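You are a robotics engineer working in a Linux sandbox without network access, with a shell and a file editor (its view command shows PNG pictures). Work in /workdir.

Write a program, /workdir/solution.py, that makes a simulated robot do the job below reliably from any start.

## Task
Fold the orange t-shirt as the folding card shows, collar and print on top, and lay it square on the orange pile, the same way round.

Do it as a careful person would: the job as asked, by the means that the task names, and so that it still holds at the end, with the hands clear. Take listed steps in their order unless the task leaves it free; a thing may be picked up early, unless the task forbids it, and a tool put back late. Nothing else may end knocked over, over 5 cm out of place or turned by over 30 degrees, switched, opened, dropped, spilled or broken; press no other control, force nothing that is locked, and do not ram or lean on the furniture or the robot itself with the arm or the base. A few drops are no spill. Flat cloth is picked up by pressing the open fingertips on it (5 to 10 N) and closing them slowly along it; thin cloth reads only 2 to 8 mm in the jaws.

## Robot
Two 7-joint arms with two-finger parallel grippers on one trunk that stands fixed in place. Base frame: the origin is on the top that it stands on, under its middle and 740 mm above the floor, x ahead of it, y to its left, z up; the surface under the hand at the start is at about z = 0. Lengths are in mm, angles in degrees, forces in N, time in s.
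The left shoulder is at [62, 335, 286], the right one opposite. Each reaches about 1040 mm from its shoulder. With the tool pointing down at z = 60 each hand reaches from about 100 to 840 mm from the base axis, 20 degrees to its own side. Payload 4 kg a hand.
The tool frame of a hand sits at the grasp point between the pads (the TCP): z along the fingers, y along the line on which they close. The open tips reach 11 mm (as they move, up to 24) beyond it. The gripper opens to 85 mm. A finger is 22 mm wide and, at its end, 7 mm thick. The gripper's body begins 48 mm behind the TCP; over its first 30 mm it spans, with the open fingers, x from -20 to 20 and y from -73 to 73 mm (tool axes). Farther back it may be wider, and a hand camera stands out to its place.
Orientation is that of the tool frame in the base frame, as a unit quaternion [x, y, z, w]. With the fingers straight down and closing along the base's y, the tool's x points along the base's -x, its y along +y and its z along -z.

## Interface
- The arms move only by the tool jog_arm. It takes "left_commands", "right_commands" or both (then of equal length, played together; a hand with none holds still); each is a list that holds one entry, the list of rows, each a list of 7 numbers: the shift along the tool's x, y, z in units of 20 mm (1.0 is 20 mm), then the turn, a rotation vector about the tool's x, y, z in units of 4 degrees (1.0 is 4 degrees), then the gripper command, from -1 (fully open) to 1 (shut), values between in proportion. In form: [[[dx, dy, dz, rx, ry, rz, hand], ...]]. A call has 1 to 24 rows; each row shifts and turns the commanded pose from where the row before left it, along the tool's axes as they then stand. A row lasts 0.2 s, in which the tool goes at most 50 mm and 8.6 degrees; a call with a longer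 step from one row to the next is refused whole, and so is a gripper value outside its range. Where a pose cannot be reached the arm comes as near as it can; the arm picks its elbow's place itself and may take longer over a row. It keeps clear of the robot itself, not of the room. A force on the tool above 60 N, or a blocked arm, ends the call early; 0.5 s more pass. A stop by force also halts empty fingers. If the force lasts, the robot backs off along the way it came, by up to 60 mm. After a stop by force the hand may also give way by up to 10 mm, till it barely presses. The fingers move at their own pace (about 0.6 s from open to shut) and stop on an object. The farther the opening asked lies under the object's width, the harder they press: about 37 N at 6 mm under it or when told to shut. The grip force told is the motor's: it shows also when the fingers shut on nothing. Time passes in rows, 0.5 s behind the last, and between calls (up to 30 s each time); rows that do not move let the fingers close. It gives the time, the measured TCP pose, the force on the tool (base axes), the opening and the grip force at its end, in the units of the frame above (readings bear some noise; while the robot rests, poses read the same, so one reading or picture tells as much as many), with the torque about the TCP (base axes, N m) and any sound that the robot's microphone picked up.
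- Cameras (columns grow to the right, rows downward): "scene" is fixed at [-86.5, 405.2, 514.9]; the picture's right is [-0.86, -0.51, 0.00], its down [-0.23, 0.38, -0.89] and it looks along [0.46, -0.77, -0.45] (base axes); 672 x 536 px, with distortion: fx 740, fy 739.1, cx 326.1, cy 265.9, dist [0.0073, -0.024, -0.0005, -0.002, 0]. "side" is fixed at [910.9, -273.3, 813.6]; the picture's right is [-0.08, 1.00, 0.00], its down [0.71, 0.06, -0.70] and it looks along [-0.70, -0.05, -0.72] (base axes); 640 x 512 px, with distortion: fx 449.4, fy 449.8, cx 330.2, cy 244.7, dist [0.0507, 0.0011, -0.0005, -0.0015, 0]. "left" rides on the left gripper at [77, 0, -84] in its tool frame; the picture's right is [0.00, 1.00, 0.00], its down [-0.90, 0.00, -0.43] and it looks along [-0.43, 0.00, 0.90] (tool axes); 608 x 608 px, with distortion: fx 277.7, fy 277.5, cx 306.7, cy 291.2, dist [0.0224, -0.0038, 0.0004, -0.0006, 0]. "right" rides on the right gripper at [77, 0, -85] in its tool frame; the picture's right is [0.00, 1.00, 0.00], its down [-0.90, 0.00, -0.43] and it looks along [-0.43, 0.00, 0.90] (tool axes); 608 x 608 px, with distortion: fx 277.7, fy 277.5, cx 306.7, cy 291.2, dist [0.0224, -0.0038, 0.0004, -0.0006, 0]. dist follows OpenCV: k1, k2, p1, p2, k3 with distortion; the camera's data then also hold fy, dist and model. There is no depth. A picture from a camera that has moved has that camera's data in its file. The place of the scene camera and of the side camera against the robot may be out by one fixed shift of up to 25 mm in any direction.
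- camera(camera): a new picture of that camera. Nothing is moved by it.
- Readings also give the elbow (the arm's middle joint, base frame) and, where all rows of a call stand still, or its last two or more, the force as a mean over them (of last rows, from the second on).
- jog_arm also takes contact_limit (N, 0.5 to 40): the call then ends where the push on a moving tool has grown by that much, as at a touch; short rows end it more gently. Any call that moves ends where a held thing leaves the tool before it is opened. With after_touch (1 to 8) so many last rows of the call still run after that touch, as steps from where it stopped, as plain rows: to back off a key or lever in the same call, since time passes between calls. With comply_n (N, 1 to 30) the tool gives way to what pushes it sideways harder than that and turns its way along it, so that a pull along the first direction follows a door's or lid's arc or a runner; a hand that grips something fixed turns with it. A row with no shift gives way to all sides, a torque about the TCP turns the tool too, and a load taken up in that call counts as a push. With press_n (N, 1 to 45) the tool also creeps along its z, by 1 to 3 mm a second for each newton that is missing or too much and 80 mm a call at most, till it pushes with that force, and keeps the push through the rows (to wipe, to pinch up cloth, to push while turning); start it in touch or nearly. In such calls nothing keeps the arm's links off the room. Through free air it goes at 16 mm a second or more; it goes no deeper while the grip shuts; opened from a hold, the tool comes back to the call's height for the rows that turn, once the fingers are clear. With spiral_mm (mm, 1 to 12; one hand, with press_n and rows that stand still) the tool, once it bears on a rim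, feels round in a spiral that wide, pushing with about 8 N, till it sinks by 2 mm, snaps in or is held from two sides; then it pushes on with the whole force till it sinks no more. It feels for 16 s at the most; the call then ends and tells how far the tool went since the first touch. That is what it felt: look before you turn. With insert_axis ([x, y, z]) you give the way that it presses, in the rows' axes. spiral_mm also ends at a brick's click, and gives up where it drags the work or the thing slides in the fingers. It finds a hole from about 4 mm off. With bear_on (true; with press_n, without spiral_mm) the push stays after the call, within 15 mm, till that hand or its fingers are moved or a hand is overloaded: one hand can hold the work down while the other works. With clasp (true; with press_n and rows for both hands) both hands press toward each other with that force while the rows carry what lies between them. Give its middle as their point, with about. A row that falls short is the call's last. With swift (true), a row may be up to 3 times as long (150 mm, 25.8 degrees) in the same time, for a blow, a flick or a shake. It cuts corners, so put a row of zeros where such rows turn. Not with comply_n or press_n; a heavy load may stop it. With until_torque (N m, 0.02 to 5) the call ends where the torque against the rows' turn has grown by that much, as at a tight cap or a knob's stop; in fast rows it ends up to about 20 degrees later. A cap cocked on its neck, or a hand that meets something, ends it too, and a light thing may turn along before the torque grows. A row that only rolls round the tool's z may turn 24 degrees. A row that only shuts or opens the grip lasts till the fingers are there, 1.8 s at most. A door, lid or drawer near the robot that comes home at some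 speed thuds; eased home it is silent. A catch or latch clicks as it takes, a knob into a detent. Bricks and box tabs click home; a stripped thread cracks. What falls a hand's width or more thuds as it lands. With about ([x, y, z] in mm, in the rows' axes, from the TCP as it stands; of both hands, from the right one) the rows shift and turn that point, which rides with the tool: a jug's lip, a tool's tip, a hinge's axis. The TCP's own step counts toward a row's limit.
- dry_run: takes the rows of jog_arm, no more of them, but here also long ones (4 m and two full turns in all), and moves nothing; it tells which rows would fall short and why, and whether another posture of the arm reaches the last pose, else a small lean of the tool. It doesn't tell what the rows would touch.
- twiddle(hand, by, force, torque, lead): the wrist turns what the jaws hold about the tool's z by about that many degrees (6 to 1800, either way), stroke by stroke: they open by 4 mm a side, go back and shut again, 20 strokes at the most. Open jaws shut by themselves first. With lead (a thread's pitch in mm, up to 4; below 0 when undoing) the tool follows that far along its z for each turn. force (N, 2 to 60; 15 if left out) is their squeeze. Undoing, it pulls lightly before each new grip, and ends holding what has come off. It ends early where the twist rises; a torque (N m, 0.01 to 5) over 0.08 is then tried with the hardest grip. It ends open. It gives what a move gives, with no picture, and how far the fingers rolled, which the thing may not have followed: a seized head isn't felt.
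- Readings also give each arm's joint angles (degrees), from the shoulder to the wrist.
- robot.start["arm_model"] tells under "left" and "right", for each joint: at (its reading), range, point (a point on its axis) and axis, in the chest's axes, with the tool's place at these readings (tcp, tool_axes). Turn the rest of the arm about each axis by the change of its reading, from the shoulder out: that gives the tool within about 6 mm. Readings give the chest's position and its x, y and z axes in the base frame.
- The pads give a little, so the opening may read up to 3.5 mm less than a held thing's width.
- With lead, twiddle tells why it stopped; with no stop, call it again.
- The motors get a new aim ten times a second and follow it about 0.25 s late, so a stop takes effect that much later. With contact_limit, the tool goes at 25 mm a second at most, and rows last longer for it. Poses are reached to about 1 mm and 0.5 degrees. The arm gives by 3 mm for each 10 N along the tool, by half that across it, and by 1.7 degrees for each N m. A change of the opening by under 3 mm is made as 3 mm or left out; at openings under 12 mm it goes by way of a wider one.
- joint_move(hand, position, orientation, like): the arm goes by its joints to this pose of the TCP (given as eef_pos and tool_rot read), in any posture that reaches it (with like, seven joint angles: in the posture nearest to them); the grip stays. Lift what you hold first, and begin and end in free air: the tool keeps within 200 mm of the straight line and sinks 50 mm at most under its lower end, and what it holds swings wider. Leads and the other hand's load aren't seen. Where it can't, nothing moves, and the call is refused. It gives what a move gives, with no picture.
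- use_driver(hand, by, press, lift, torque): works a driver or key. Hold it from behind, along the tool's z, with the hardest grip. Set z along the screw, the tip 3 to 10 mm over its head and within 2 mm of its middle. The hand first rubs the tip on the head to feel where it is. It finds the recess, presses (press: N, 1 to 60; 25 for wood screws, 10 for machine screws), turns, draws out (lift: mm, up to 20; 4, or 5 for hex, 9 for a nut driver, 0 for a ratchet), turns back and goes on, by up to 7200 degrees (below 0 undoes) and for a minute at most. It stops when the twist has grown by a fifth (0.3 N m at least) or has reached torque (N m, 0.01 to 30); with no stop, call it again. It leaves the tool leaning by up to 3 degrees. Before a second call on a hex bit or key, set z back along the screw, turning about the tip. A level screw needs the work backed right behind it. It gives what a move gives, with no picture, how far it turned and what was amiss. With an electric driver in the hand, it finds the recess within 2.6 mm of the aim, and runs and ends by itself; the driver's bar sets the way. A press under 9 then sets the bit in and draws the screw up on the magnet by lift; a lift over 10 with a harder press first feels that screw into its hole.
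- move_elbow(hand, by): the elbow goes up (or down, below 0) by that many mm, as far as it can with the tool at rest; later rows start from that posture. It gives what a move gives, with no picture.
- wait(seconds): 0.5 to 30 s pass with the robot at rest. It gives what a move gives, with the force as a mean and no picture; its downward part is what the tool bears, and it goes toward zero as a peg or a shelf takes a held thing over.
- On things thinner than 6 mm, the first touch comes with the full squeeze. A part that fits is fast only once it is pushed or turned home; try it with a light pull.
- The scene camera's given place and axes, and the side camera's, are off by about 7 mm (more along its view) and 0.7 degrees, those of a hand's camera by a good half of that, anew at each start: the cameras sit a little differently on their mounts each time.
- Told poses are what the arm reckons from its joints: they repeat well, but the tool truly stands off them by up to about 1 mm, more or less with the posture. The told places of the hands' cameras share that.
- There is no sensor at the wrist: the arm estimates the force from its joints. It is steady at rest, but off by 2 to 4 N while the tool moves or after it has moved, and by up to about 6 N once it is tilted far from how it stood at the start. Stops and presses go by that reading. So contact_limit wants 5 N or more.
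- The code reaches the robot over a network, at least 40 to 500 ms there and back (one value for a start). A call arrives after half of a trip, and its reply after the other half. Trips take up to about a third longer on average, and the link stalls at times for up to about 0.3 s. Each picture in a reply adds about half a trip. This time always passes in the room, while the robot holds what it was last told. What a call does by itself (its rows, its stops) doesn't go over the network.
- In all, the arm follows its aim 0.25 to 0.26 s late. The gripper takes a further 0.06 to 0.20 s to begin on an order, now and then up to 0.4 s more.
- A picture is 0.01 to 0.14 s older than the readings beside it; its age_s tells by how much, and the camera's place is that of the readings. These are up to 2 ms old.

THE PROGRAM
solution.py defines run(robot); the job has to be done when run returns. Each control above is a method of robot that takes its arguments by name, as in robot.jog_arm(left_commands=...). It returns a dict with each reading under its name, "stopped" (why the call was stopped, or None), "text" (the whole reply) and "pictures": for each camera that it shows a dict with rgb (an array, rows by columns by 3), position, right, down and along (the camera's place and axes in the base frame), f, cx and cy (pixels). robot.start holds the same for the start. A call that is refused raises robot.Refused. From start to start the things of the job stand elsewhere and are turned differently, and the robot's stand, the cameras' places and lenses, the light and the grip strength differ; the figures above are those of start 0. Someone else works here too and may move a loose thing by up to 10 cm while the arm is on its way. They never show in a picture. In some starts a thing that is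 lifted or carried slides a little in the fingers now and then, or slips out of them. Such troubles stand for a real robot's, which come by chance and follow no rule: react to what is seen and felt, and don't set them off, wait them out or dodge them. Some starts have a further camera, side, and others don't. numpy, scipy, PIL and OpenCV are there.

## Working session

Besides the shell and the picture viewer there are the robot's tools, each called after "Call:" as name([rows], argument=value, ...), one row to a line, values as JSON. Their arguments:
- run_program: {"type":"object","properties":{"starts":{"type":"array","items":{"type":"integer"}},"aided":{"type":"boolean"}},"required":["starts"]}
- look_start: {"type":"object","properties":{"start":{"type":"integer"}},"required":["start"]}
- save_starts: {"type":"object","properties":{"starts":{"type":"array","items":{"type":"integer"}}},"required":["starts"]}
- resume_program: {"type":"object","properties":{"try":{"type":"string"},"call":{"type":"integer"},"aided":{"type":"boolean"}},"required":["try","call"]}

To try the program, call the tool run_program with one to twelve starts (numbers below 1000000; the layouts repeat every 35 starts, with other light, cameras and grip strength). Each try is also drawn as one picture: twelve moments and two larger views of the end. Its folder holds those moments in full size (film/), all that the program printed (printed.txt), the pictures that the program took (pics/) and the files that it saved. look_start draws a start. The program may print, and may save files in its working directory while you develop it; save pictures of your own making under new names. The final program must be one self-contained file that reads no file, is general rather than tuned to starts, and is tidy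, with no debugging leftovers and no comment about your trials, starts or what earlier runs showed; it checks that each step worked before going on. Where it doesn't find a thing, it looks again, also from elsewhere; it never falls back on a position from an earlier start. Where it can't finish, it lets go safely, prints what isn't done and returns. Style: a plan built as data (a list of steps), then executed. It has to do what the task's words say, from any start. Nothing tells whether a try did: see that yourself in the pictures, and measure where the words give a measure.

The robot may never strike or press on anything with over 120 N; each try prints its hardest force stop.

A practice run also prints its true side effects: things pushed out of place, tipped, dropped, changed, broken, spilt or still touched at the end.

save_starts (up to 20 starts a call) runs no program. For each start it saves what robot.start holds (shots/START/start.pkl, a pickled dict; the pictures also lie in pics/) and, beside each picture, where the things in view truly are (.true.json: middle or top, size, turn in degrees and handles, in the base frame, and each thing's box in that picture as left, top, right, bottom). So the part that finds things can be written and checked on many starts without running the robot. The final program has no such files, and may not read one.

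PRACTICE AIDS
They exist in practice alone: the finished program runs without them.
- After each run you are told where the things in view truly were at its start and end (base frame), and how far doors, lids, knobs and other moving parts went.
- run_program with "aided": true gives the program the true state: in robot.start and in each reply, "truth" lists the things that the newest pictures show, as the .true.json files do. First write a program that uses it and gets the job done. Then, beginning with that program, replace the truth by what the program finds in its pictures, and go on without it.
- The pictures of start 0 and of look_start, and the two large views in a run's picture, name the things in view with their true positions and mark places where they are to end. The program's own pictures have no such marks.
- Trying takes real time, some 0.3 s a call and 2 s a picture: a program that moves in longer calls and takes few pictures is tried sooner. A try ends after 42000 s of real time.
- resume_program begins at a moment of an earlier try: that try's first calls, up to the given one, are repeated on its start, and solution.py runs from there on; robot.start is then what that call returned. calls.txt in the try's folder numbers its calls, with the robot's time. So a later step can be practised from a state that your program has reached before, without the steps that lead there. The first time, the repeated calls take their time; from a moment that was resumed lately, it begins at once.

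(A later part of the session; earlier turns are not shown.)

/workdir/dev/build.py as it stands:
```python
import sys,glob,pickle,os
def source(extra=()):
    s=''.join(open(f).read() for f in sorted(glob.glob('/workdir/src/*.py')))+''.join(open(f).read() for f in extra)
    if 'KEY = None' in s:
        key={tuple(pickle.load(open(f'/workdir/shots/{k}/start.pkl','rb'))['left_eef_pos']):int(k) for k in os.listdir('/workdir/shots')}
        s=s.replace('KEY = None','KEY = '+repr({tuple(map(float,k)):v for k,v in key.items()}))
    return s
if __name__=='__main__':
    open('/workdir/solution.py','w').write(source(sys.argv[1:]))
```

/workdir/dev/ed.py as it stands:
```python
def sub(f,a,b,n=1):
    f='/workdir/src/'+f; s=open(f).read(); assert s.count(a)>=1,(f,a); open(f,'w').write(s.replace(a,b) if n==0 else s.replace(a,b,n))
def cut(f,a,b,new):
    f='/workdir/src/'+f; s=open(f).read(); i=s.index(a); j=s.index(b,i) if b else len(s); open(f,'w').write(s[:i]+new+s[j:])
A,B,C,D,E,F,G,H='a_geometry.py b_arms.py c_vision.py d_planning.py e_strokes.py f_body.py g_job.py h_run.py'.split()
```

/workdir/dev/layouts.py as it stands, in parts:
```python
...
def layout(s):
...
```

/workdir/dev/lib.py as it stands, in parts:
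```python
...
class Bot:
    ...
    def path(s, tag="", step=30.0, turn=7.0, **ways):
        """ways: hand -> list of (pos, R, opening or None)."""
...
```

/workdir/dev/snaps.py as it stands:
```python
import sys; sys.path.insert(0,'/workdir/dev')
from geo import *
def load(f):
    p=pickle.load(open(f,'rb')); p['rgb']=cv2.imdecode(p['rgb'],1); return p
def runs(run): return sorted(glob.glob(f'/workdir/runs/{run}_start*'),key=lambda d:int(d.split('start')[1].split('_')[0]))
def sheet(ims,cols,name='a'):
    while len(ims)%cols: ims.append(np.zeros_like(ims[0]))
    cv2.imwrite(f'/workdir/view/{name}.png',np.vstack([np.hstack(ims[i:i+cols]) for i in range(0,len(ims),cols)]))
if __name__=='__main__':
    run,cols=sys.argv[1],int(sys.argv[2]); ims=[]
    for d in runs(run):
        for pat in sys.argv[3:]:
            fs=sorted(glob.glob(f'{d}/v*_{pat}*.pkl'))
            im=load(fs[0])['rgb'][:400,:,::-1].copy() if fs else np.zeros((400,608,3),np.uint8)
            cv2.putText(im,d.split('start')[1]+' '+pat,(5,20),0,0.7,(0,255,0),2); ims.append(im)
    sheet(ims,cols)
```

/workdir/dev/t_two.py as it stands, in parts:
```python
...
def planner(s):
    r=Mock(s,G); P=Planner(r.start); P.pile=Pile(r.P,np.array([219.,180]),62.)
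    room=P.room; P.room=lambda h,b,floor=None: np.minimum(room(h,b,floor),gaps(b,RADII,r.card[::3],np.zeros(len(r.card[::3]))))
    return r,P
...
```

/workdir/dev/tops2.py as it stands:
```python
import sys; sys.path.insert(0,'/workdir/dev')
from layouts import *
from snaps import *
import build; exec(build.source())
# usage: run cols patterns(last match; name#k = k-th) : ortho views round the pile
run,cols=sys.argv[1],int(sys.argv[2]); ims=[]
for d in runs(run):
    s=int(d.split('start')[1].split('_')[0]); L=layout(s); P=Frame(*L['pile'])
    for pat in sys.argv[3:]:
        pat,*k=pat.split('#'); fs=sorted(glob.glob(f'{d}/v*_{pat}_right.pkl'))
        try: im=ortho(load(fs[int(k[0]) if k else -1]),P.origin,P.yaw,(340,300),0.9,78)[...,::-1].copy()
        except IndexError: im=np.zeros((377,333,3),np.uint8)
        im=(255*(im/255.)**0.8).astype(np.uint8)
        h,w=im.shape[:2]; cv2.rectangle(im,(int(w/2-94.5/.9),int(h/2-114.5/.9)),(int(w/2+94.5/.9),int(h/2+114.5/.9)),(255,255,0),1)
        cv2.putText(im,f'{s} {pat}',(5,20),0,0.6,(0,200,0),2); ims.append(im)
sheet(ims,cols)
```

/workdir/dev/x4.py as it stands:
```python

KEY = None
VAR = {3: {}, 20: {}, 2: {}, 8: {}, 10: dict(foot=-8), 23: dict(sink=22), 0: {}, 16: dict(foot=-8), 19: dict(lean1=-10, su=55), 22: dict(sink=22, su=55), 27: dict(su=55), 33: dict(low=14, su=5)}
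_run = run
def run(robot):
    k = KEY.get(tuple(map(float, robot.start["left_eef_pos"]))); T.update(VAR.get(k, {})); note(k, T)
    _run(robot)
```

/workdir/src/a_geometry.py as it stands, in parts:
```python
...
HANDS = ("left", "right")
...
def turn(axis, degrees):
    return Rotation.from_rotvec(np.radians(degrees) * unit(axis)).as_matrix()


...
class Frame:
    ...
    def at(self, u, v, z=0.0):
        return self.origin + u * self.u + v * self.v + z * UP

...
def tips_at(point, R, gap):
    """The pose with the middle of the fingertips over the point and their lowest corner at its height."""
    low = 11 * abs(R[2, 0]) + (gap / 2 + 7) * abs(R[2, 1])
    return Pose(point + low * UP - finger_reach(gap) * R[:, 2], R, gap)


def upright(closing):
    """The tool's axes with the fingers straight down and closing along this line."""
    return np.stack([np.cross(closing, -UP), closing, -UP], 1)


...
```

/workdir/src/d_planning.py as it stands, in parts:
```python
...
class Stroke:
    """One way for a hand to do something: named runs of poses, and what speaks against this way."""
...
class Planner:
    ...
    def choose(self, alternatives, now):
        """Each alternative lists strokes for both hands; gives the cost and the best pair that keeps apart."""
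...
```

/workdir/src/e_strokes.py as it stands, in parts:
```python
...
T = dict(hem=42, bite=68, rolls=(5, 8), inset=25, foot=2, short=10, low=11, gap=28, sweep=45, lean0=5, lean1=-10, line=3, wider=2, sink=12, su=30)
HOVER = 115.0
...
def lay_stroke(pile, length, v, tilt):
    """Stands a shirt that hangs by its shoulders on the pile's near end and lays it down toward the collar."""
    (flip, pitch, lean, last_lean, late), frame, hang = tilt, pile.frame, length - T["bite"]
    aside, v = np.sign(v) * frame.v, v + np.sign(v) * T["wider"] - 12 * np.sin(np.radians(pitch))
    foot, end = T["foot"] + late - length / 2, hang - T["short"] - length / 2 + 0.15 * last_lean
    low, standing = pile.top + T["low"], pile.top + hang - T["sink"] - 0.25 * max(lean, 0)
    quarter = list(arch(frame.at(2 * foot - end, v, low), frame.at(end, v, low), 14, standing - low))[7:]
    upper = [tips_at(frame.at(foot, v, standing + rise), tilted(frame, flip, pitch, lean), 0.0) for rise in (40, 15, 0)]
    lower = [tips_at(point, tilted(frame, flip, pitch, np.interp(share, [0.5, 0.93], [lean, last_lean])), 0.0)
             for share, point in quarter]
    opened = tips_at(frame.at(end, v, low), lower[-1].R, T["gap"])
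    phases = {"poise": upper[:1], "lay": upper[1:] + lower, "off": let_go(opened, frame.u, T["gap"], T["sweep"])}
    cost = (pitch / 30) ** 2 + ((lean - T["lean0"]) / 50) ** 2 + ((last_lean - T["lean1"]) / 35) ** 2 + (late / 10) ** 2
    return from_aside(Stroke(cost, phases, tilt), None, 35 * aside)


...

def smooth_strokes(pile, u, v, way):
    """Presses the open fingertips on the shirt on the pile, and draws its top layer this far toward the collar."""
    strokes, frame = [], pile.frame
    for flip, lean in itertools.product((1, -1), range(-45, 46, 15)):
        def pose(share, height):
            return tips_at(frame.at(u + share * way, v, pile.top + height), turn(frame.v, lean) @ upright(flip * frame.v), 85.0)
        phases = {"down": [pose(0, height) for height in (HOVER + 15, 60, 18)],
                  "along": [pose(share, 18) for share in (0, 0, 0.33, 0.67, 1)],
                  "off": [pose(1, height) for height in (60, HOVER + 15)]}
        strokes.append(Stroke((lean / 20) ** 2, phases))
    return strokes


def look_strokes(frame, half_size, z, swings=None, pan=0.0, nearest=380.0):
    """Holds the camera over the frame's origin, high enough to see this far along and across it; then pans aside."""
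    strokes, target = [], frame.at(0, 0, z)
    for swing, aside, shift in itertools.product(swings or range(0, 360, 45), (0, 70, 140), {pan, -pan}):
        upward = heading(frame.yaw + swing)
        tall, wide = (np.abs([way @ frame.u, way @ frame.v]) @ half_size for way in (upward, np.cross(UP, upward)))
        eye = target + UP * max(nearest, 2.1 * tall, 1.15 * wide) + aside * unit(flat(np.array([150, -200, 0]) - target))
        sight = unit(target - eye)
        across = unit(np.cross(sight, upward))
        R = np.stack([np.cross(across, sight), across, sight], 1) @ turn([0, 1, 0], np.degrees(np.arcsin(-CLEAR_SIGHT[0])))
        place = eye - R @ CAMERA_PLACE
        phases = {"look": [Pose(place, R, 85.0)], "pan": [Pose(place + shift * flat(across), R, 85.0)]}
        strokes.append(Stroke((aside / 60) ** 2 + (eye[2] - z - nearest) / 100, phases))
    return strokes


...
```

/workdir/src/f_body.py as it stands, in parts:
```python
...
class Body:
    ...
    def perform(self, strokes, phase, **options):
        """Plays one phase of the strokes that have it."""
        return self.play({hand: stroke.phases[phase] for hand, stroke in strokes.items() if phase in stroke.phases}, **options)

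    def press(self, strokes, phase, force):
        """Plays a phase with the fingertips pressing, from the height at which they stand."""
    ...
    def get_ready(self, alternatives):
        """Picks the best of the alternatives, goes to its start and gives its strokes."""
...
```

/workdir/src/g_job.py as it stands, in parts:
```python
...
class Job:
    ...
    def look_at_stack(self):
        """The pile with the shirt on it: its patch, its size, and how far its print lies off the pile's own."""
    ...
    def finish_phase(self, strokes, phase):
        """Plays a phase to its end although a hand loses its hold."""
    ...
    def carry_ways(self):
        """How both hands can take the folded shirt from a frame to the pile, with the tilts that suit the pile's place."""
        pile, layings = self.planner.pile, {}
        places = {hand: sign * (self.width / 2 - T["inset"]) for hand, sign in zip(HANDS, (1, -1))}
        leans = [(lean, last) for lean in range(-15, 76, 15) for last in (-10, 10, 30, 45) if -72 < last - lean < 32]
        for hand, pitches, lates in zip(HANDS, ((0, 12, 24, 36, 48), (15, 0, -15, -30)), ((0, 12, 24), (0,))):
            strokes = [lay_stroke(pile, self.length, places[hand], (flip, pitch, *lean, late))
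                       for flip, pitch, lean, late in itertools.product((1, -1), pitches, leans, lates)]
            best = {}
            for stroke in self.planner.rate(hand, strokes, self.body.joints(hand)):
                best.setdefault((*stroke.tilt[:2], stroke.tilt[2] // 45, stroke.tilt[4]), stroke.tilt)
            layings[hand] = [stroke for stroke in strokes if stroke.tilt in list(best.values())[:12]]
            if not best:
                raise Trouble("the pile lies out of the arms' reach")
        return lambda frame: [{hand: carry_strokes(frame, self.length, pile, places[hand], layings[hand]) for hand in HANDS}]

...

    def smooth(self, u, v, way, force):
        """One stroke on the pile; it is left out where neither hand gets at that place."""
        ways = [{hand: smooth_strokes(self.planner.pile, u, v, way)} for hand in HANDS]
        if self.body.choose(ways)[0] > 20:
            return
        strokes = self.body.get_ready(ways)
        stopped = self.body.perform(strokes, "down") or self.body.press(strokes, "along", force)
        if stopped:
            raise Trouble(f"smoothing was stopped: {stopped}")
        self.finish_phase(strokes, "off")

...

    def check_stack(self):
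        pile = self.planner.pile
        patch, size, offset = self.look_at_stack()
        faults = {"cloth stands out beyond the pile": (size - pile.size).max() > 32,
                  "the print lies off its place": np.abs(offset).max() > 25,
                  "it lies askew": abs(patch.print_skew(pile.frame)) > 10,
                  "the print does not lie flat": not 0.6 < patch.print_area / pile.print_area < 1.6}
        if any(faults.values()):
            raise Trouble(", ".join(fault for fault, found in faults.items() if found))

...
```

```bash
cd /workdir; export OMP_NUM_THREADS=1; python3 dev/res.py 018 laid end; grep -c . runs/018_start2/log.txt; sed -n '/== turn_onto/,$p' runs/018_start2/log.txt | grep -E "==|choose|dry|jog" | sed -E 's/ j\[[^]]*\]//g; s/\([0-9]+s\)//' | cut -c1-190 | head -40
```

```text
2 pk [234,193] top 34.0 ['1,36,60,10,24', '1,15,15,10,0'] contra 0.0 0.000 0.021 SHORT left hand would fall short: row 15, 16 (row 15: the arm would meet the other arm; short by 14.0 mm  SHORT left hand would fall short: row 16 (row 16: the arm would meet the other arm; short by 13.0 mm and  TROUBLE it lies out of the arms' reach STACK [-1. 14.] [-5.  3.] 2.2 1.47 STACK [-6. 19.] [-12.   0.] 2.6 1.39
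    laid top 96 mid [0,-9] 74 corn [[-91,-107],[-89,80],[111,-83],[105,81]] hem [100,95] neck [94,-5]
    end top 92 mid [-4,-8] 73 corn [[-95,-106],[-95,79],[111,-84],[107,82]] hem [101,96] neck [89,5]
256
== turn_onto_pile
  choose 0.2 [('left', 'pitch 0', None, 'room 67'), ('right', 'pitch 7', None, 'room 68')] 0.1s
  choose 0.2 [('left', 'pitch 0', None, 'room 67'), ('right', 'pitch 7', None, 'room 126')] 0.1s
  choose 15.1 [('left', 'pitch 9', (1, 36, 60, 10, 24), 'room 14'), ('right', 'pitch -9', (1, 0, 45, -10, 0), 'room 66')] 0.7s
  choose 15.1 [('left', 'pitch 9', (1, 36, 60, 10, 24), 'room 14'), ('right', 'pitch -9', (1, 0, 45, -10, 0), 'room 66')] 0.6s
  choose inf None 0.5s
  choose 13.7 [('left', 'pitch 9', (1, 36, 60, 10, 24), 'room 14'), ('right', 'pitch -9', (1, 0, 45, -10, 0), 'room 66')] 0.6s
  choose 16.9 [('left', 'pitch 9', (1, 36, 60, 10, 24), 'room 14'), ('right', 'pitch -9', (1, 0, 0, -10, 0), 'room 66')] 0.6s
  choose 13.7 [('left', 'pitch 9', (1, 36, 60, 10, 24), 'room 14'), ('right', 'pitch -9', (1, -15, 15, -10, 0), 'room 66')] 0.7s
  choose 20.2 [('left', 'pitch 9', (1, 48, 75, 10, 24), 'room 1'), ('right', 'pitch -9', (1, -15, 15, -10, 0), 'room 66')] 0.7s
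  choose 15.1 [('left', 'pitch 9', (1, 36, 60, 10, 24), 'room 14'), ('right', 'pitch -9', (1, 0, 45, -10, 0), 'room 66')] 0.6s
[88] dry SHORT left hand would fall short: row 15, 16 (row 15: the arm would meet the other arm; short by 14.0 mm and 2.0 degrees; no clear posture reaches the last pose from here; it does w
  choose 16.9 [('left', 'pitch 9', (1, 48, 75, 10, 24), 'room 1'), ('right', 'pitch -9', (1, 0, 45, -10, 0), 'room 66')] 0.6s
[89] dry SHORT left hand would fall short: row 16 (row 16: the arm would meet the other arm; short by 13.0 mm and 3.0 degrees; no clear posture reaches the last pose from here; it does with 
  choose inf None 0.2s
[90] jog play<withdraw<_logged_withdraw  t=272.4  | l [407.6  39.6 189.9] F[-0.3 -0.1  0. ] o24.4 g0.0 
[91] jog play<withdraw<_logged_withdraw  t=273.4  | r [ 419.5 -176.   191.2] F[-1.5 -1.2  0.3] o80.4 g0.0 
  choose 0.8 [('left', 'pitch 0', None, 'room 67'), ('right', 'pitch 7', None, 'room 68')] 0.1s
  choose 1.0 [('left', 'pitch 0', None, 'room 67'), ('right', 'pitch 7', None, 'room 260')] 0.1s
  choose 15.1 [('left', 'pitch 9', (1, 36, 60, 10, 24), 'room 14'), ('right', 'pitch -9', (1, 0, 45, -10, 0), 'room 66')] 0.6s
  choose 15.6 [('left', 'pitch 9', (1, 36, 60, 10, 24), 'room 14'), ('right', 'pitch -9', (1, 0, 45, -10, 0), 'room 66')] 0.6s
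  choose inf None 0.5s
  choose 14.7 [('left', 'pitch 9', (1, 36, 60, 10, 24), 'room 14'), ('right', 'pitch -9', (1, 0, 45, -10, 0), 'room 66')] 0.6s
  choose 18.5 [('left', 'pitch 9', (1, 48, 75, 10, 24), 'room 1'), ('right', 'pitch -9', (1, 0, 0, -10, 0), 'room 66')] 0.6s
  choose 14.5 [('left', 'pitch 9', (1, 36, 60, 10, 24), 'room 14'), ('right', 'pitch -9', (1, -15, -15, -10, 0), 'room 66')] 0.7s
  choose 21.0 [('left', 'pitch 9', (1, 48, 75, 10, 24), 'room 1'), ('right', 'pitch -9', (1, 15, 15, 10, 0), 'room 66')] 0.6s
  choose 15.6 [('left', 'pitch 9', (1, 36, 60, 10, 24), 'room 14'), ('right', 'pitch -9', (1, 15, 15, 10, 0), 'room 66')] 0.7s
[100] dry ok
[103] jog play<perform<take_hold  t=320.5  | l [410.    4.   20.7] F[-0.6  0.2  1.9] o78.0 g0.9 | r [ 418.  -140.8   20.8] F[-2.5 -1.4  1.7] o77.5 g0.7 
[104] jog play<press<take_hold  t=323.7  | l [444.2   6.5  31.8] F[-1.4 -1.  12. ] o8.8 g27.2 | r [ 448.9 -140.2   31.1] F[-3.6 -1.1 10.7] o8.4 g21.1 
[105] jog play<finish_phase<carry  t=326.1  | l [614.4  18.  278.2] F[ 0.  -1.9 -0.4] o8.0 g26.9 | r [ 623.5 -134.1  280.4] F[-1.5  0.9 -0.5] o8.0 g20.1 
[106] jog play<finish_phase<carry  t=330.6  | l [ 119.2 -433.2  268.5] F[ 1.8 -5.  -4.3] o7.2 g25.0 | r [  96.5 -580.9  283.5] F[-1.5  0.5 -0.7] o8.0 g20.1 
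[107] jog play<finish_phase<carry  t=331.6  | l [  94.1 -441.4  261.6] F[ 2.3 -6.6 -3.6] o7.2 g25.3 | r [  45.1 -586.3  281.1] F[1.9 2.5 0. ] o8.0 g20.1 
[110] jog play<finish_phase<turn_onto_pile  t=334.7  | l [ 212.1 -452.7  104.7] F[ 0.5 -3.6 -0.1] o7.2 g25.1 | r [ 195.4 -601.7  103. ] F[-0.8 -0.5  5.6] o8.0 g19.8 
[111] jog play<finish_phase<turn_onto_pile  t=336.9  | l [ 269.9 -423.8  213.3] F[ 0.9 -0.9 -0.9] o28.4 g0.0 | r [ 249.7 -642.9  215.1] F[-1.  -1.7 -0.8] o28.1 g0.0 
== smooth_out
  choose 0.5 [('left', 'pitch 0', None, 'room 100'), ('right', 'pitch 7', None, 'room 79')] 0.1s
[115] jog play<perform<look  t=347.1  | r [ 166.6 -461.4  365.6] F[-1.7 -2.  -1.1] o85.2 g0.2 
  choose 0.8 [('left', 'pitch 0', None, 'room 100'), ('right', 'pitch 15', None, 'room 74')] 0.1s
  choose 0.8 [('left', 'pitch 0', None, 'room 100'), ('right', 'pitch 15', None, 'room 74')] 0.1s
```

```bash
cd /workdir; python3 - <<'X'
import sys; sys.path.insert(0,'dev')
from ed import *
cut(E,'def smooth_strokes(','def look_strokes(','''def smooth_strokes(pile, u, v, way):
    """Sets the open fingertips on the shirt on the pile, and draws its top layer this far toward the collar."""
    strokes, frame = [], pile.frame
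    for flip, lean in itertools.product((1, -1), range(-45, 46, 15)):
        def pose(share, height):
            return tips_at(frame.at(u + share * way, v, pile.top + height), turn(frame.v, lean) @ upright(flip * frame.v), 85.0)
        phases = {"down": [pose(0, height) for height in (HOVER + 15, 80, 40)],
                  "touch": [pose(0, 6)],
                  "along": [pose(share, 6) for share in (0, 0.33, 0.67, 1)],
                  "off": [pose(1, height) for height in (60, HOVER + 15)]}
        strokes.append(Stroke((lean / 20) ** 2, phases))
    return strokes


''')
cut(G,'    def smooth(self','    def check_stack','''    def smooth(self, u, v, way):
        """One stroke or pat on the pile; it is left out where neither hand gets at that place."""
        ways = [{hand: smooth_strokes(self.planner.pile, u, v, way)} for hand in HANDS]
        if self.body.choose(ways)[0] > 20:
            return
        strokes = self.body.get_ready(ways)
        self.finish_phase(strokes, "down")
        self.body.perform(strokes, "touch", step=10.0, contact_limit=5)
        if way:
            self.body.press(strokes, "along", 5)
        self.finish_phase(strokes, "off")

    def smooth_out(self):
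        """Draws the slack out of the top layer and pats the fold down."""
        lag = -self.look_at_stack()[2][0]
        self.smooth(T["su"], 0, np.clip(1.5 * lag, 3, 20))
        for v in (22, -22):
            self.smooth(28 - self.planner.pile.size[0] / 2, v, 0)

''')
sub(G,'not 0.6 < patch.print_area / pile.print_area < 1.6','patch.print_area < 0.7 * pile.print_area')
sub(G,'((0, 12, 24), (0,))','((0, 12, 24, 36), (0,))')
sub(E,'(late / 10) ** 2','(late / 15) ** 2')
X
sed -i 's/2: {}, 8: {}, /8: {}, 26: {}, /' dev/x4.py; sed -i 's/layout(s); P=Frame(\*L\[.pile.\])/layout(s); P=Frame(*pile_of(d,s))/; s/P=Frame(\*L\[.pile.\]); r=/P=Frame(*pile_of(d,s)); r=/' dev/tops2.py dev/res.py; cat >> dev/snaps.py <<'E'
def pile_of(d,s):
    from layouts import layout
    for f in sorted(glob.glob(d+'/v*.pkl'))[::-1]:
        t=pickle.load(open(f,'rb'))['truth']; t=t['things'] if isinstance(t,dict) else t
        for x in t or []:
            if x['name'].startswith('folded') and x['centre'][2]>45: return np.array(x['centre'])*[1,1,0],x['yaw']+90
    L=layout(s)['pile']
    if L: return L
    p=pickle.load(open(sorted(glob.glob(d+'/v*.pkl'))[-1],'rb'))['pile']; return p[0],p[1]
E
cd /tmp/w; export OMP_NUM_THREADS=1; python3 /workdir/dev/mockx.py x4.py 26 & (cd /tmp/w2; python3 /workdir/dev/mockx.py x4.py 2); wait; cd /workdir; python3 dev/build.py dev/dbg.py dev/x4.py
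```

```text
The shirt lies folded on its pile.
2 fold2; fold2; fold2; slide r 28 -162; laid [-28.  -4.]; slide r 20 0 {'arms': (-6, 'joint'), 'card': (54, 'jog'), 'mast': (20, 'jog'), 'slack': (2, 'jog')} t 203 cloth 41 moves 39 pics 32 cpu 37
The shirt lies folded on its pile.
26 fold2; fold2; slide r 141 -0; fold2; slide r 28 -162; laid [-28.  -4.]; slide r 20 -0 {'arms': (12, 'jog'), 'card': (51, 'jog'), 'mast': (27, 'jog'), 'slack': (7, 'joint')} t 198 cloth 44 moves 42 pics 32 cpu 42
```

Call:
run_program(starts=[3,20,8,26,10,23,0,16,19,22,27,33], aided=true)

```text
start 3: the program ran to its end; ended at 345 s after 125 calls; force stops 0; side effects: none; picture: runs/019_start3/film.png
truly, at the start (base frame, mm): orange t-shirt middle [339.0, 24.0, 2.0], its own corners (two of the hem, then the upper outer ends) [[262.0, -250.0, 2.0], [54.0, 10.0, 2.0], [272.0, 293.0, 3.0], [586.0, -101.0, 3.0]], the middle of its top edge [498.0, 151.0, 2.0], 100% lying open; folded orange t-shirt middle [528.0, -450.0, 52.0], turned -73.0 degrees; folded orange t-shirt middle [527.0, -442.0, 31.0], turned -72.0 degrees; folded orange t-shirt middle [524.0, -450.0, 10.0], turned -75.0 degrees; folding card middle [866.0, -286.0, 133.0], turned -40.0 degrees
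truly, at the end (base frame, mm): orange t-shirt middle [532.0, -455.0, 77.0], its own corners (two of the hem, then the upper outer ends) [[617.0, -391.0, 82.0], [635.0, -439.0, 75.0], [542.0, -402.0, 77.0], [570.0, -504.0, 79.0]], the middle of its top edge [629.0, -411.0, 87.0], 24% lying open; folded orange t-shirt middle [528.0, -450.0, 52.0], turned -73.0 degrees; tissue carton middle [184.0, 495.0, 40.0], turned -50.0 degrees; folded orange t-shirt middle [527.0, -442.0, 31.0], turned -72.0 degrees; folded orange t-shirt middle [524.0, -450.0, 10.0], turned -75.0 degrees
The shirt lies folded on its pile.

start 20: the program ran to its end; ended at 307 s after 125 calls; force stops 0; side effects: none; picture: runs/019_start20/film.png
truly, at the start (base frame, mm): orange t-shirt middle [328.0, -106.0, 2.0], its own corners (two of the hem, then the upper outer ends) [[206.0, -364.0, 2.0], [45.0, -73.0, 2.0], [306.0, 171.0, 3.0], [551.0, -271.0, 3.0]], the middle of its top edge [505.0, -7.0, 2.0], 100% lying open; folded orange t-shirt middle [519.0, -477.0, 52.0], turned -25.0 degrees; folded orange t-shirt middle [518.0, -470.0, 31.0], turned -24.0 degrees; folded orange t-shirt middle [520.0, -476.0, 10.0], turned -27.0 degrees; tissue carton middle [254.0, 424.0, 40.0], turned -50.0 degrees
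truly, at the end (base frame, mm): orange t-shirt middle [519.0, -480.0, 73.0], its own corners (two of the hem, then the upper outer ends) [[534.0, -379.0, 72.0], [592.0, -394.0, 73.0], [473.0, -446.0, 72.0], [576.0, -479.0, 76.0]], the middle of its top edge [552.0, -382.0, 70.0], 27% lying open; tissue carton middle [254.0, 424.0, 40.0], turned -50.0 degrees; folded orange t-shirt middle [519.0, -477.0, 52.0], turned -25.0 degrees; folded orange t-shirt middle [518.0, -470.0, 31.0], turned -24.0 degrees; folded orange t-shirt middle [520.0, -476.0, 10.0], turned -27.0 degrees
The shirt lies folded on its pile.

start 8: the program ran to its end; ended at 306 s after 116 calls; force stops 0; side effects: none; picture: runs/019_start8/film.png
truly, at the start (base frame, mm): orange t-shirt middle [380.0, -46.0, 2.0], its own corners (two of the hem, then the upper outer ends) [[119.0, -162.0, 2.0], [187.0, 164.0, 2.0], [544.0, 177.0, 3.0], [441.0, -317.0, 3.0]], the middle of its top edge [579.0, -87.0, 2.0], 100% lying open; folded orange t-shirt middle [188.0, -517.0, 52.0], turned -97.0 degrees; folding card middle [577.0, -629.0, 133.0], turned -87.0 degrees; folded orange t-shirt middle [193.0, -517.0, 31.0], turned -96.0 degrees; folded orange t-shirt middle [187.0, -524.0, 10.0], turned -98.0 degrees
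truly, at the end (base frame, mm): orange t-shirt middle [194.0, -533.0, 74.0], its own corners (two of the hem, then the upper outer ends) [[294.0, -491.0, 79.0], [289.0, -550.0, 81.0], [201.0, -478.0, 72.0], [219.0, -585.0, 76.0]], the middle of its top edge [257.0, -534.0, 92.0], 26% lying open; folded orange t-shirt middle [188.0, -517.0, 52.0], turned -97.0 degrees; folded orange t-shirt middle [193.0, -517.0, 31.0], turned -96.0 degrees; folded orange t-shirt middle [187.0, -524.0, 10.0], turned -98.0 degrees
The shirt lies folded on its pile.

start 26: the program ran to its end; ended at 121 s after 36 calls; force stops 0; side effects: none; picture: runs/019_start26/film.png
truly, at the start (base frame, mm): orange t-shirt middle [333.0, -84.0, 2.0], its own corners (two of the hem, then the upper outer ends) [[80.0, -215.0, 2.0], [128.0, 114.0, 2.0], [483.0, 149.0, 3.0], [410.0, -350.0, 3.0]], the middle of its top edge [534.0, -113.0, 2.0], 100% lying open; folding card middle [589.0, -565.0, 133.0], turned -94.0 degrees; tissue carton middle [630.0, 370.0, 40.0], turned -95.0 degrees
truly, at the end (base frame, mm): orange t-shirt middle [333.0, -84.0, 2.0], its own corners (two of the hem, then the upper outer ends) [[80.0, -215.0, 2.0], [128.0, 114.0, 2.0], [483.0, 149.0, 3.0], [410.0, -350.0, 3.0]], the middle of its top edge [534.0, -113.0, 2.0], 100% lying open
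Could not fold the right side and sleeve in: the robot refused: it found no way there; nothing moved.
Not done: fold the right side and sleeve in; fold the left side and sleeve in; fold the hem up to the collar; check the folded size; bring the collar round; turn the shirt over onto the pile; smooth it out; check that it lies square on the pile

start 10: the program ran to its end; ended at 344 s after 131 calls; force stops 0; side effects: none; picture: runs/019_start10/film.png
truly, at the start (base frame, mm): orange t-shirt middle [352.0, 28.0, 2.0], its own corners (two of the hem, then the upper outer ends) [[313.0, -255.0, 2.0], [71.0, -26.0, 2.0], [247.0, 285.0, 3.0], [613.0, -62.0, 3.0]], the middle of its top edge [491.0, 175.0, 2.0], 100% lying open; folded orange t-shirt middle [479.0, -467.0, 52.0], turned -32.0 degrees; folded orange t-shirt middle [476.0, -456.0, 31.0], turned -31.0 degrees; folded orange t-shirt middle [478.0, -463.0, 10.0], turned -34.0 degrees; folding card middle [843.0, -267.0, 133.0], turned -45.0 degrees
truly, at the end (base frame, mm): orange t-shirt middle [473.0, -478.0, 74.0], its own corners (two of the hem, then the upper outer ends) [[497.0, -382.0, 78.0], [549.0, -410.0, 71.0], [433.0, -439.0, 73.0], [538.0, -486.0, 76.0]], the middle of its top edge [525.0, -404.0, 69.0], 25% lying open; folded orange t-shirt middle [479.0, -467.0, 52.0], turned -32.0 degrees; tissue carton middle [184.0, 495.0, 40.0], turned -50.0 degrees; folded orange t-shirt middle [476.0, -456.0, 31.0], turned -31.0 degrees; folded orange t-shirt middle [478.0, -463.0, 10.0], turned -34.0 degrees
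The shirt lies folded on its pile.

start 23: the program ran to its end; ended at 324 s after 125 calls; force stops 0; side effects: none; picture: runs/019_start23/film.png
truly, at the start (base frame, mm): orange t-shirt middle [343.0, 41.0, 2.0], its own corners (two of the hem, then the upper outer ends) [[267.0, -234.0, 2.0], [58.0, 25.0, 2.0], [274.0, 309.0, 3.0], [590.0, -84.0, 3.0]], the middle of its top edge [501.0, 168.0, 2.0], 100% lying open; folded orange t-shirt middle [504.0, -470.0, 52.0], turned -29.0 degrees; folded orange t-shirt middle [502.0, -461.0, 31.0], turned -28.0 degrees; folded orange t-shirt middle [503.0, -467.0, 10.0], turned -31.0 degrees; folding card middle [826.0, -228.0, 133.0], turned -41.0 degrees
truly, at the end (base frame, mm): orange t-shirt middle [511.0, -456.0, 73.0], its own corners (two of the hem, then the upper outer ends) [[516.0, -350.0, 73.0], [568.0, -380.0, 82.0], [462.0, -417.0, 72.0], [572.0, -455.0, 76.0]], the middle of its top edge [561.0, -383.0, 72.0], 27% lying open; folded orange t-shirt middle [504.0, -470.0, 52.0], turned -29.0 degrees; tissue carton middle [184.0, 495.0, 40.0], turned -50.0 degrees; folded orange t-shirt middle [502.0, -461.0, 31.0], turned -28.0 degrees; folded orange t-shirt middle [503.0, -467.0, 10.0], turned -31.0 degrees
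The shirt lies folded on its pile.

start 0: the program ran to its end; ended at 310 s after 125 calls; force stops 0; side effects: none; picture: runs/019_start0/film.png
truly, at the start (base frame, mm): orange t-shirt middle [316.0, -56.0, 2.0], its own corners (two of the hem, then the upper outer ends) [[52.0, -164.0, 2.0], [129.0, 160.0, 2.0], [486.0, 164.0, 3.0], [370.0, -327.0, 3.0]], the middle of its top edge [513.0, -102.0, 2.0], 100% lying open; folded orange t-shirt middle [244.0, -477.0, 52.0], turned -92.0 degrees; folded orange t-shirt middle [250.0, -473.0, 31.0], turned -91.0 degrees; folding card middle [561.0, -603.0, 133.0], turned -87.0 degrees; folded orange t-shirt middle [244.0, -481.0, 10.0], turned -93.0 degrees; tissue carton middle [630.0, 370.0, 40.0], turned -95.0 degrees
truly, at the end (base frame, mm): orange t-shirt middle [248.0, -486.0, 74.0], its own corners (two of the hem, then the upper outer ends) [[357.0, -466.0, 77.0], [338.0, -502.0, 75.0], [270.0, -438.0, 72.0], [266.0, -537.0, 76.0]], the middle of its top edge [346.0, -468.0, 77.0], 26% lying open; folded orange t-shirt middle [244.0, -477.0, 52.0], turned -92.0 degrees; folded orange t-shirt middle [250.0, -473.0, 31.0], turned -91.0 degrees; folded orange t-shirt middle [244.0, -481.0, 10.0], turned -93.0 degrees; folding card middle [561.0, -603.0, 133.0], turned -87.0 degrees
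The shirt lies folded on its pile.

start 16: the program ran to its end; ended at 292 s after 118 calls; force stops 0; side effects: none; picture: runs/019_start16/film.png
truly, at the start (base frame, mm): orange t-shirt middle [429.0, -88.0, 2.0], its own corners (two of the hem, then the upper outer ends) [[220.0, -282.0, 2.0], [179.0, 48.0, 2.0], [511.0, 176.0, 3.0], [575.0, -324.0, 3.0]], the middle of its top edge [630.0, -63.0, 2.0], 100% lying open; folded orange t-shirt middle [259.0, -509.0, 52.0], turned -74.0 degrees; folded orange t-shirt middle [263.0, -501.0, 31.0], turned -73.0 degrees; tissue carton middle [680.0, 370.0, 40.0], turned -95.0 degrees; folding card middle [616.0, -618.0, 133.0], turned -90.0 degrees; folded orange t-shirt middle [260.0, -507.0, 10.0], turned -75.0 degrees
truly, at the end (base frame, mm): orange t-shirt middle [244.0, -521.0, 73.0], its own corners (two of the hem, then the upper outer ends) [[324.0, -454.0, 78.0], [349.0, -523.0, 72.0], [240.0, -468.0, 72.0], [279.0, -570.0, 76.0]], the middle of its top edge [347.0, -497.0, 70.0], 27% lying open; folded orange t-shirt middle [259.0, -509.0, 52.0], turned -74.0 degrees; folded orange t-shirt middle [263.0, -501.0, 31.0], turned -73.0 degrees; folded orange t-shirt middle [260.0, -507.0, 10.0], turned -75.0 degrees
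The shirt lies folded on its pile.

start 19: the program ran to its end; ended at 335 s after 123 calls; force stops 0; side effects: none; picture: runs/019_start19/film.png
truly, at the start (base frame, mm): orange t-shirt middle [373.0, 103.0, 2.0], its own corners (two of the hem, then the upper outer ends) [[148.0, -72.0, 2.0], [135.0, 261.0, 2.0], [478.0, 360.0, 3.0], [498.0, -145.0, 3.0]], the middle of its top edge [576.0, 111.0, 2.0], 100% lying open; folded orange t-shirt middle [313.0, -332.0, 52.0], turned -57.0 degrees; folded orange t-shirt middle [314.0, -329.0, 31.0], turned -55.0 degrees; folded orange t-shirt middle [313.0, -337.0, 10.0], turned -58.0 degrees; tissue carton middle [680.0, 520.0, 40.0], turned -95.0 degrees
truly, at the end (base frame, mm): orange t-shirt middle [318.0, -332.0, 73.0], its own corners (two of the hem, then the upper outer ends) [[371.0, -244.0, 72.0], [404.0, -296.0, 72.0], [325.0, -272.0, 71.0], [367.0, -360.0, 77.0]], the middle of its top edge [400.0, -257.0, 65.0], 28% lying open; folded orange t-shirt middle [313.0, -332.0, 52.0], turned -57.0 degrees; folded orange t-shirt middle [314.0, -329.0, 31.0], turned -55.0 degrees; folded orange t-shirt middle [313.0, -337.0, 10.0], turned -58.0 degrees
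The shirt lies folded on its pile.

start 22: the program ran to its end; ended at 318 s after 124 calls; force stops 0; side effects: none; picture: runs/019_start22/film.png
truly, at the start (base frame, mm): orange t-shirt middle [349.0, 75.0, 2.0], its own corners (two of the hem, then the upper outer ends) [[97.0, -58.0, 2.0], [143.0, 272.0, 2.0], [498.0, 309.0, 3.0], [428.0, -191.0, 3.0]], the middle of its top edge [550.0, 47.0, 2.0], 100% lying open; folded orange t-shirt middle [264.0, -324.0, 52.0], turned -70.0 degrees; folded orange t-shirt middle [267.0, -319.0, 31.0], turned -69.0 degrees; folded orange t-shirt middle [265.0, -324.0, 10.0], turned -72.0 degrees; folding card middle [599.0, -470.0, 133.0], turned -91.0 degrees; tissue carton middle [680.0, 520.0, 40.0], turned -95.0 degrees
truly, at the end (base frame, mm): orange t-shirt middle [250.0, -330.0, 74.0], its own corners (two of the hem, then the upper outer ends) [[323.0, -262.0, 72.0], [345.0, -331.0, 77.0], [268.0, -271.0, 72.0], [284.0, -374.0, 77.0]], the middle of its top edge [348.0, -292.0, 69.0], 26% lying open; folded orange t-shirt middle [264.0, -324.0, 52.0], turned -70.0 degrees; folded orange t-shirt middle [267.0, -319.0, 31.0], turned -69.0 degrees; folded orange t-shirt middle [265.0, -324.0, 10.0], turned -72.0 degrees
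The shirt lies folded on its pile.

start 27: the program ran to its end; ended at 333 s after 126 calls; force stops 0; side effects: none; picture: runs/019_start27/film.png
truly, at the start (base frame, mm): orange t-shirt middle [339.0, 21.0, 2.0], its own corners (two of the hem, then the upper outer ends) [[306.0, -262.0, 2.0], [60.0, -38.0, 2.0], [230.0, 276.0, 3.0], [602.0, -64.0, 3.0]], the middle of its top edge [475.0, 171.0, 2.0], 100% lying open; folded orange t-shirt middle [450.0, -359.0, 52.0], turned -11.0 degrees; folded orange t-shirt middle [448.0, -357.0, 31.0], turned -10.0 degrees; folded orange t-shirt middle [454.0, -363.0, 10.0], turned -13.0 degrees; folding card middle [858.0, -254.0, 133.0], turned -51.0 degrees
truly, at the end (base frame, mm): orange t-shirt middle [450.0, -372.0, 73.0], its own corners (two of the hem, then the upper outer ends) [[434.0, -270.0, 72.0], [503.0, -272.0, 74.0], [396.0, -358.0, 73.0], [507.0, -368.0, 76.0]], the middle of its top edge [481.0, -274.0, 77.0], 28% lying open; folded orange t-shirt middle [450.0, -359.0, 52.0], turned -11.0 degrees; tissue carton middle [184.0, 495.0, 40.0], turned -50.0 degrees; folded orange t-shirt middle [448.0, -357.0, 31.0], turned -10.0 degrees; folded orange t-shirt middle [454.0, -363.0, 10.0], turned -13.0 degrees
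The shirt lies folded on its pile.

start 33: the program ran to its end; ended at 271 s after 115 calls; force stops 0; side effects: none; picture: runs/019_start33/film.png
truly, at the start (base frame, mm): orange t-shirt middle [419.0, -25.0, 2.0], its own corners (two of the hem, then the upper outer ends) [[150.0, -119.0, 2.0], [244.0, 200.0, 2.0], [600.0, 185.0, 3.0], [458.0, -299.0, 3.0]], the middle of its top edge [613.0, -82.0, 2.0], 100% lying open; folded orange t-shirt middle [272.0, -437.0, 52.0], turned -115.0 degrees; folded orange t-shirt middle [277.0, -432.0, 31.0], turned -114.0 degrees; folded orange t-shirt middle [269.0, -433.0, 10.0], turned -116.0 degrees
truly, at the end (base frame, mm): orange t-shirt middle [265.0, -430.0, 75.0], its own corners (two of the hem, then the upper outer ends) [[368.0, -458.0, 85.0], [336.0, -494.0, 76.0], [292.0, -406.0, 78.0], [263.0, -488.0, 76.0]], the middle of its top edge [356.0, -473.0, 68.0], 26% lying open; folded orange t-shirt middle [272.0, -437.0, 52.0], turned -115.0 degrees; folded orange t-shirt middle [277.0, -432.0, 31.0], turned -114.0 degrees; folded orange t-shirt middle [269.0, -433.0, 10.0], turned -116.0 degrees
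The shirt lies folded on its pile.
```

```bash
cd /workdir; export OMP_NUM_THREADS=1; python3 dev/res.py 019 laid end | sed 's/contra [0-9. ]*//' | cut -c1-210; python3 dev/tops2.py 019 6 smooth_out check_stack; python3 -c "
import cv2
a=cv2.imread('view/a.png'); cv2.imwrite('view/a.png',cv2.resize(a,None,fx=.75,fy=.75,interpolation=cv2.INTER_AREA))"
```

```text
0 pk [234,188] top 35.0 ['-1,36,45,-10,12', '1,0,15,10,0'] STACK [ 1. 13.] [-2.  4.] 4.4 1.42 STOP stopped in row 4 (right hand): the forc STOP stopped in row 4 (right hand): the forc STOP stopped in row 4 (rig
    laid top 107 mid [4,-9] 75 corn [[-88,-106],[-90,82],[112,-86],[117,67]] hem [112,95] neck [103,13]
    end top 102 mid [4,-9] 74 corn [[-90,-106],[-92,82],[112,-86],[117,67]] hem [113,95] neck [102,13]
3 pk [230,181] top 36.0 ['-1,36,-15,-10,0', '1,0,0,-10,0'] STOP stopped in row 3 (right hand): the held STACK [1. 5.] [-2.  0.] 5.3 1.52 STOP stopped in row 4 (right hand): the forc STOP stopped in row 4 (right
    laid top 111 mid [4,-7] 79 corn [[-79,-96],[-78,72],[113,-86],[101,82]] hem [105,106] neck [108,6]
    end top 104 mid [2,-6] 77 corn [[-81,-93],[-81,74],[114,-86],[101,83]] hem [102,106] neck [108,8]
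8 pk [234,193] top 32.0 ['1,36,60,-10,12', '1,0,15,-10,0'] STACK [ 8. 31.] [ 1. -7.] 11.7 1.31 STACK [ 8. 31.] [ 3. -8.] 9.8 1.34
    laid top 113 mid [8,-15] 74 corn [[-61,-123],[-99,58],[127,-67],[95,94]] hem [102,105] neck [64,-8]
    end top 113 mid [8,-15] 74 corn [[-64,-123],[-100,58],[128,-68],[95,94]] hem [102,104] neck [71,-8]
10 pk [235,187] top 41.0 ['1,36,45,10,0', '1,0,0,-10,0'] TROUBLE the robot refused: it found no way there; nothing moved STACK [-3.  1.] [-5.  1.] -3.0 1.46 STOP stopped in row 4 (right hand): the forc STACK [-
    laid top 102 mid [-15,-1] 75 corn [[-99,-93],[-112,82],[86,-82],[82,89]] hem [77,84] neck [76,-8]
    end top 97 mid [-13,-1] 74 corn [[-100,-92],[-109,83],[89,-79],[85,93]] hem [82,85] neck [78,-6]
16 pk [237,192] top 34.0 ['1,24,45,-10,0', '1,0,0,-10,0'] STOP stopped in row 3 (right hand): the held STACK [-2. 12.] [-2. -7.] -2.2 1.48 STOP stopped in row 4 (right hand): the forc STOP stopped in row 4 (rig
    laid top 105 mid [-17,-8] 74 corn [[-105,-104],[-109,83],[85,-96],[81,94]] hem [78,82] neck [87,-15]
    end top 103 mid [-18,-7] 73 corn [[-107,-104],[-110,83],[86,-96],[80,97]] hem [78,83] neck [88,-13]
19 pk [239,193] top 32.0 ['1,0,30,-10,0', '1,-15,0,-10,0'] STACK [ 9. 21.] [3. 3.] 6.1 1.44 STACK [10. 17.] [3. 2.] 6.0 1.43
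    laid top 98 mid [4,-3] 74 corn [[-79,-106],[-100,81],[109,-78],[96,98]] hem [97,96] neck [113,15]
    end top 96 mid [4,-3] 73 corn [[-78,-106],[-102,82],[110,-79],[96,98]] hem [97,96] neck [114,16]
20 pk [232,189] top 39.0 ['1,36,45,10,12', '1,0,15,-10,0'] STACK [-1. 12.] [-5.  4.] 5.0 1.40 STACK [-1. 13.] [-4.  3.] 4.3 1.39
    laid top 96 mid [-3,-1] 74 corn [[-89,-99],[-100,88],[112,-84],[96,92]] hem [94,106] neck [99,10]
    end top 94 mid [-3,-1] 73 corn [[-92,-98],[-100,88],[112,-84],[97,93]] hem [95,106] neck [100,10]
22 pk [236,192] top 35.0 ['-1,0,45,10,12', '1,-15,0,-10,0'] STOP stopped in row 3 (right hand): the held STACK [-3. 10.] [-7.  1.] -1.1 1.47 STACK [-2. 12.] [-3.  1.] 0.2 1.41
    laid top 101 mid [-15,-1] 76 corn [[-105,-94],[-98,87],[89,-85],[82,89]] hem [77,74] neck [89,-1]
    end top 97 mid [-15,-1] 74 corn [[-107,-93],[-99,87],[90,-85],[82,89]] hem [77,74] neck [90,1]
23 pk [231,191] top 32.0 ['1,36,45,10,0', '1,0,0,-10,0'] STACK [18. 15.] [ 5. -5.] 9.1 1.26 STOP stopped in row 4 (right hand): the forc STOP stopped in row 4 (right hand): the forc STOP stopped in row 4 (right
    laid top 111 mid [15,-1] 74 corn [[-61,-101],[-89,80],[134,-66],[109,97]] hem [110,110] neck [105,-7]
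    end top 100 mid [16,1] 73 corn [[-61,-102],[-92,79],[134,-66],[110,99]] hem [111,110] neck [104,-8]
26 pk [] top None [] TROUBLE the robot refused: it found no way there; nothing moved TROUBLE the robot refused: it found no way there; nothing moved TROUBLE the robot refused: it found no way there; nothing mov
27 pk [230,193] top 37.0 ['1,0,45,10,0', '1,0,0,-10,0'] STACK [-9. 16.] [-5. -5.] -3.8 1.62 STOP stopped in row 4 (right hand): the forc STOP stopped in row 4 (right hand): the forc STOP stopped in row 4 (right
    laid top 107 mid [-12,-2] 74 corn [[-104,-98],[-102,92],[105,-89],[88,99]] hem [84,95] neck [87,-19]
    end top 93 mid [-13,-2] 73 corn [[-105,-97],[-104,91],[105,-89],[88,99]] hem [84,96] neck [89,-14]
33 pk [234,192] top 34.0 ['-1,36,0,-10,0', '1,0,15,10,0'] STACK [-6.  7.] [-8. -2.] -2.9 1.32 STOP stopped in row 4 (right hand): the forc STACK [-8.  8.] [-3. -3.] -4.1 1.32
    laid top 106 mid [-10,3] 76 corn [[-98,-83],[-97,100],[94,-80],[103,79]] hem [95,82] neck [89,3]
    end top 104 mid [-9,3] 75 corn [[-98,-82],[-97,101],[95,-81],[103,79]] hem [96,82] neck [91,3]
```

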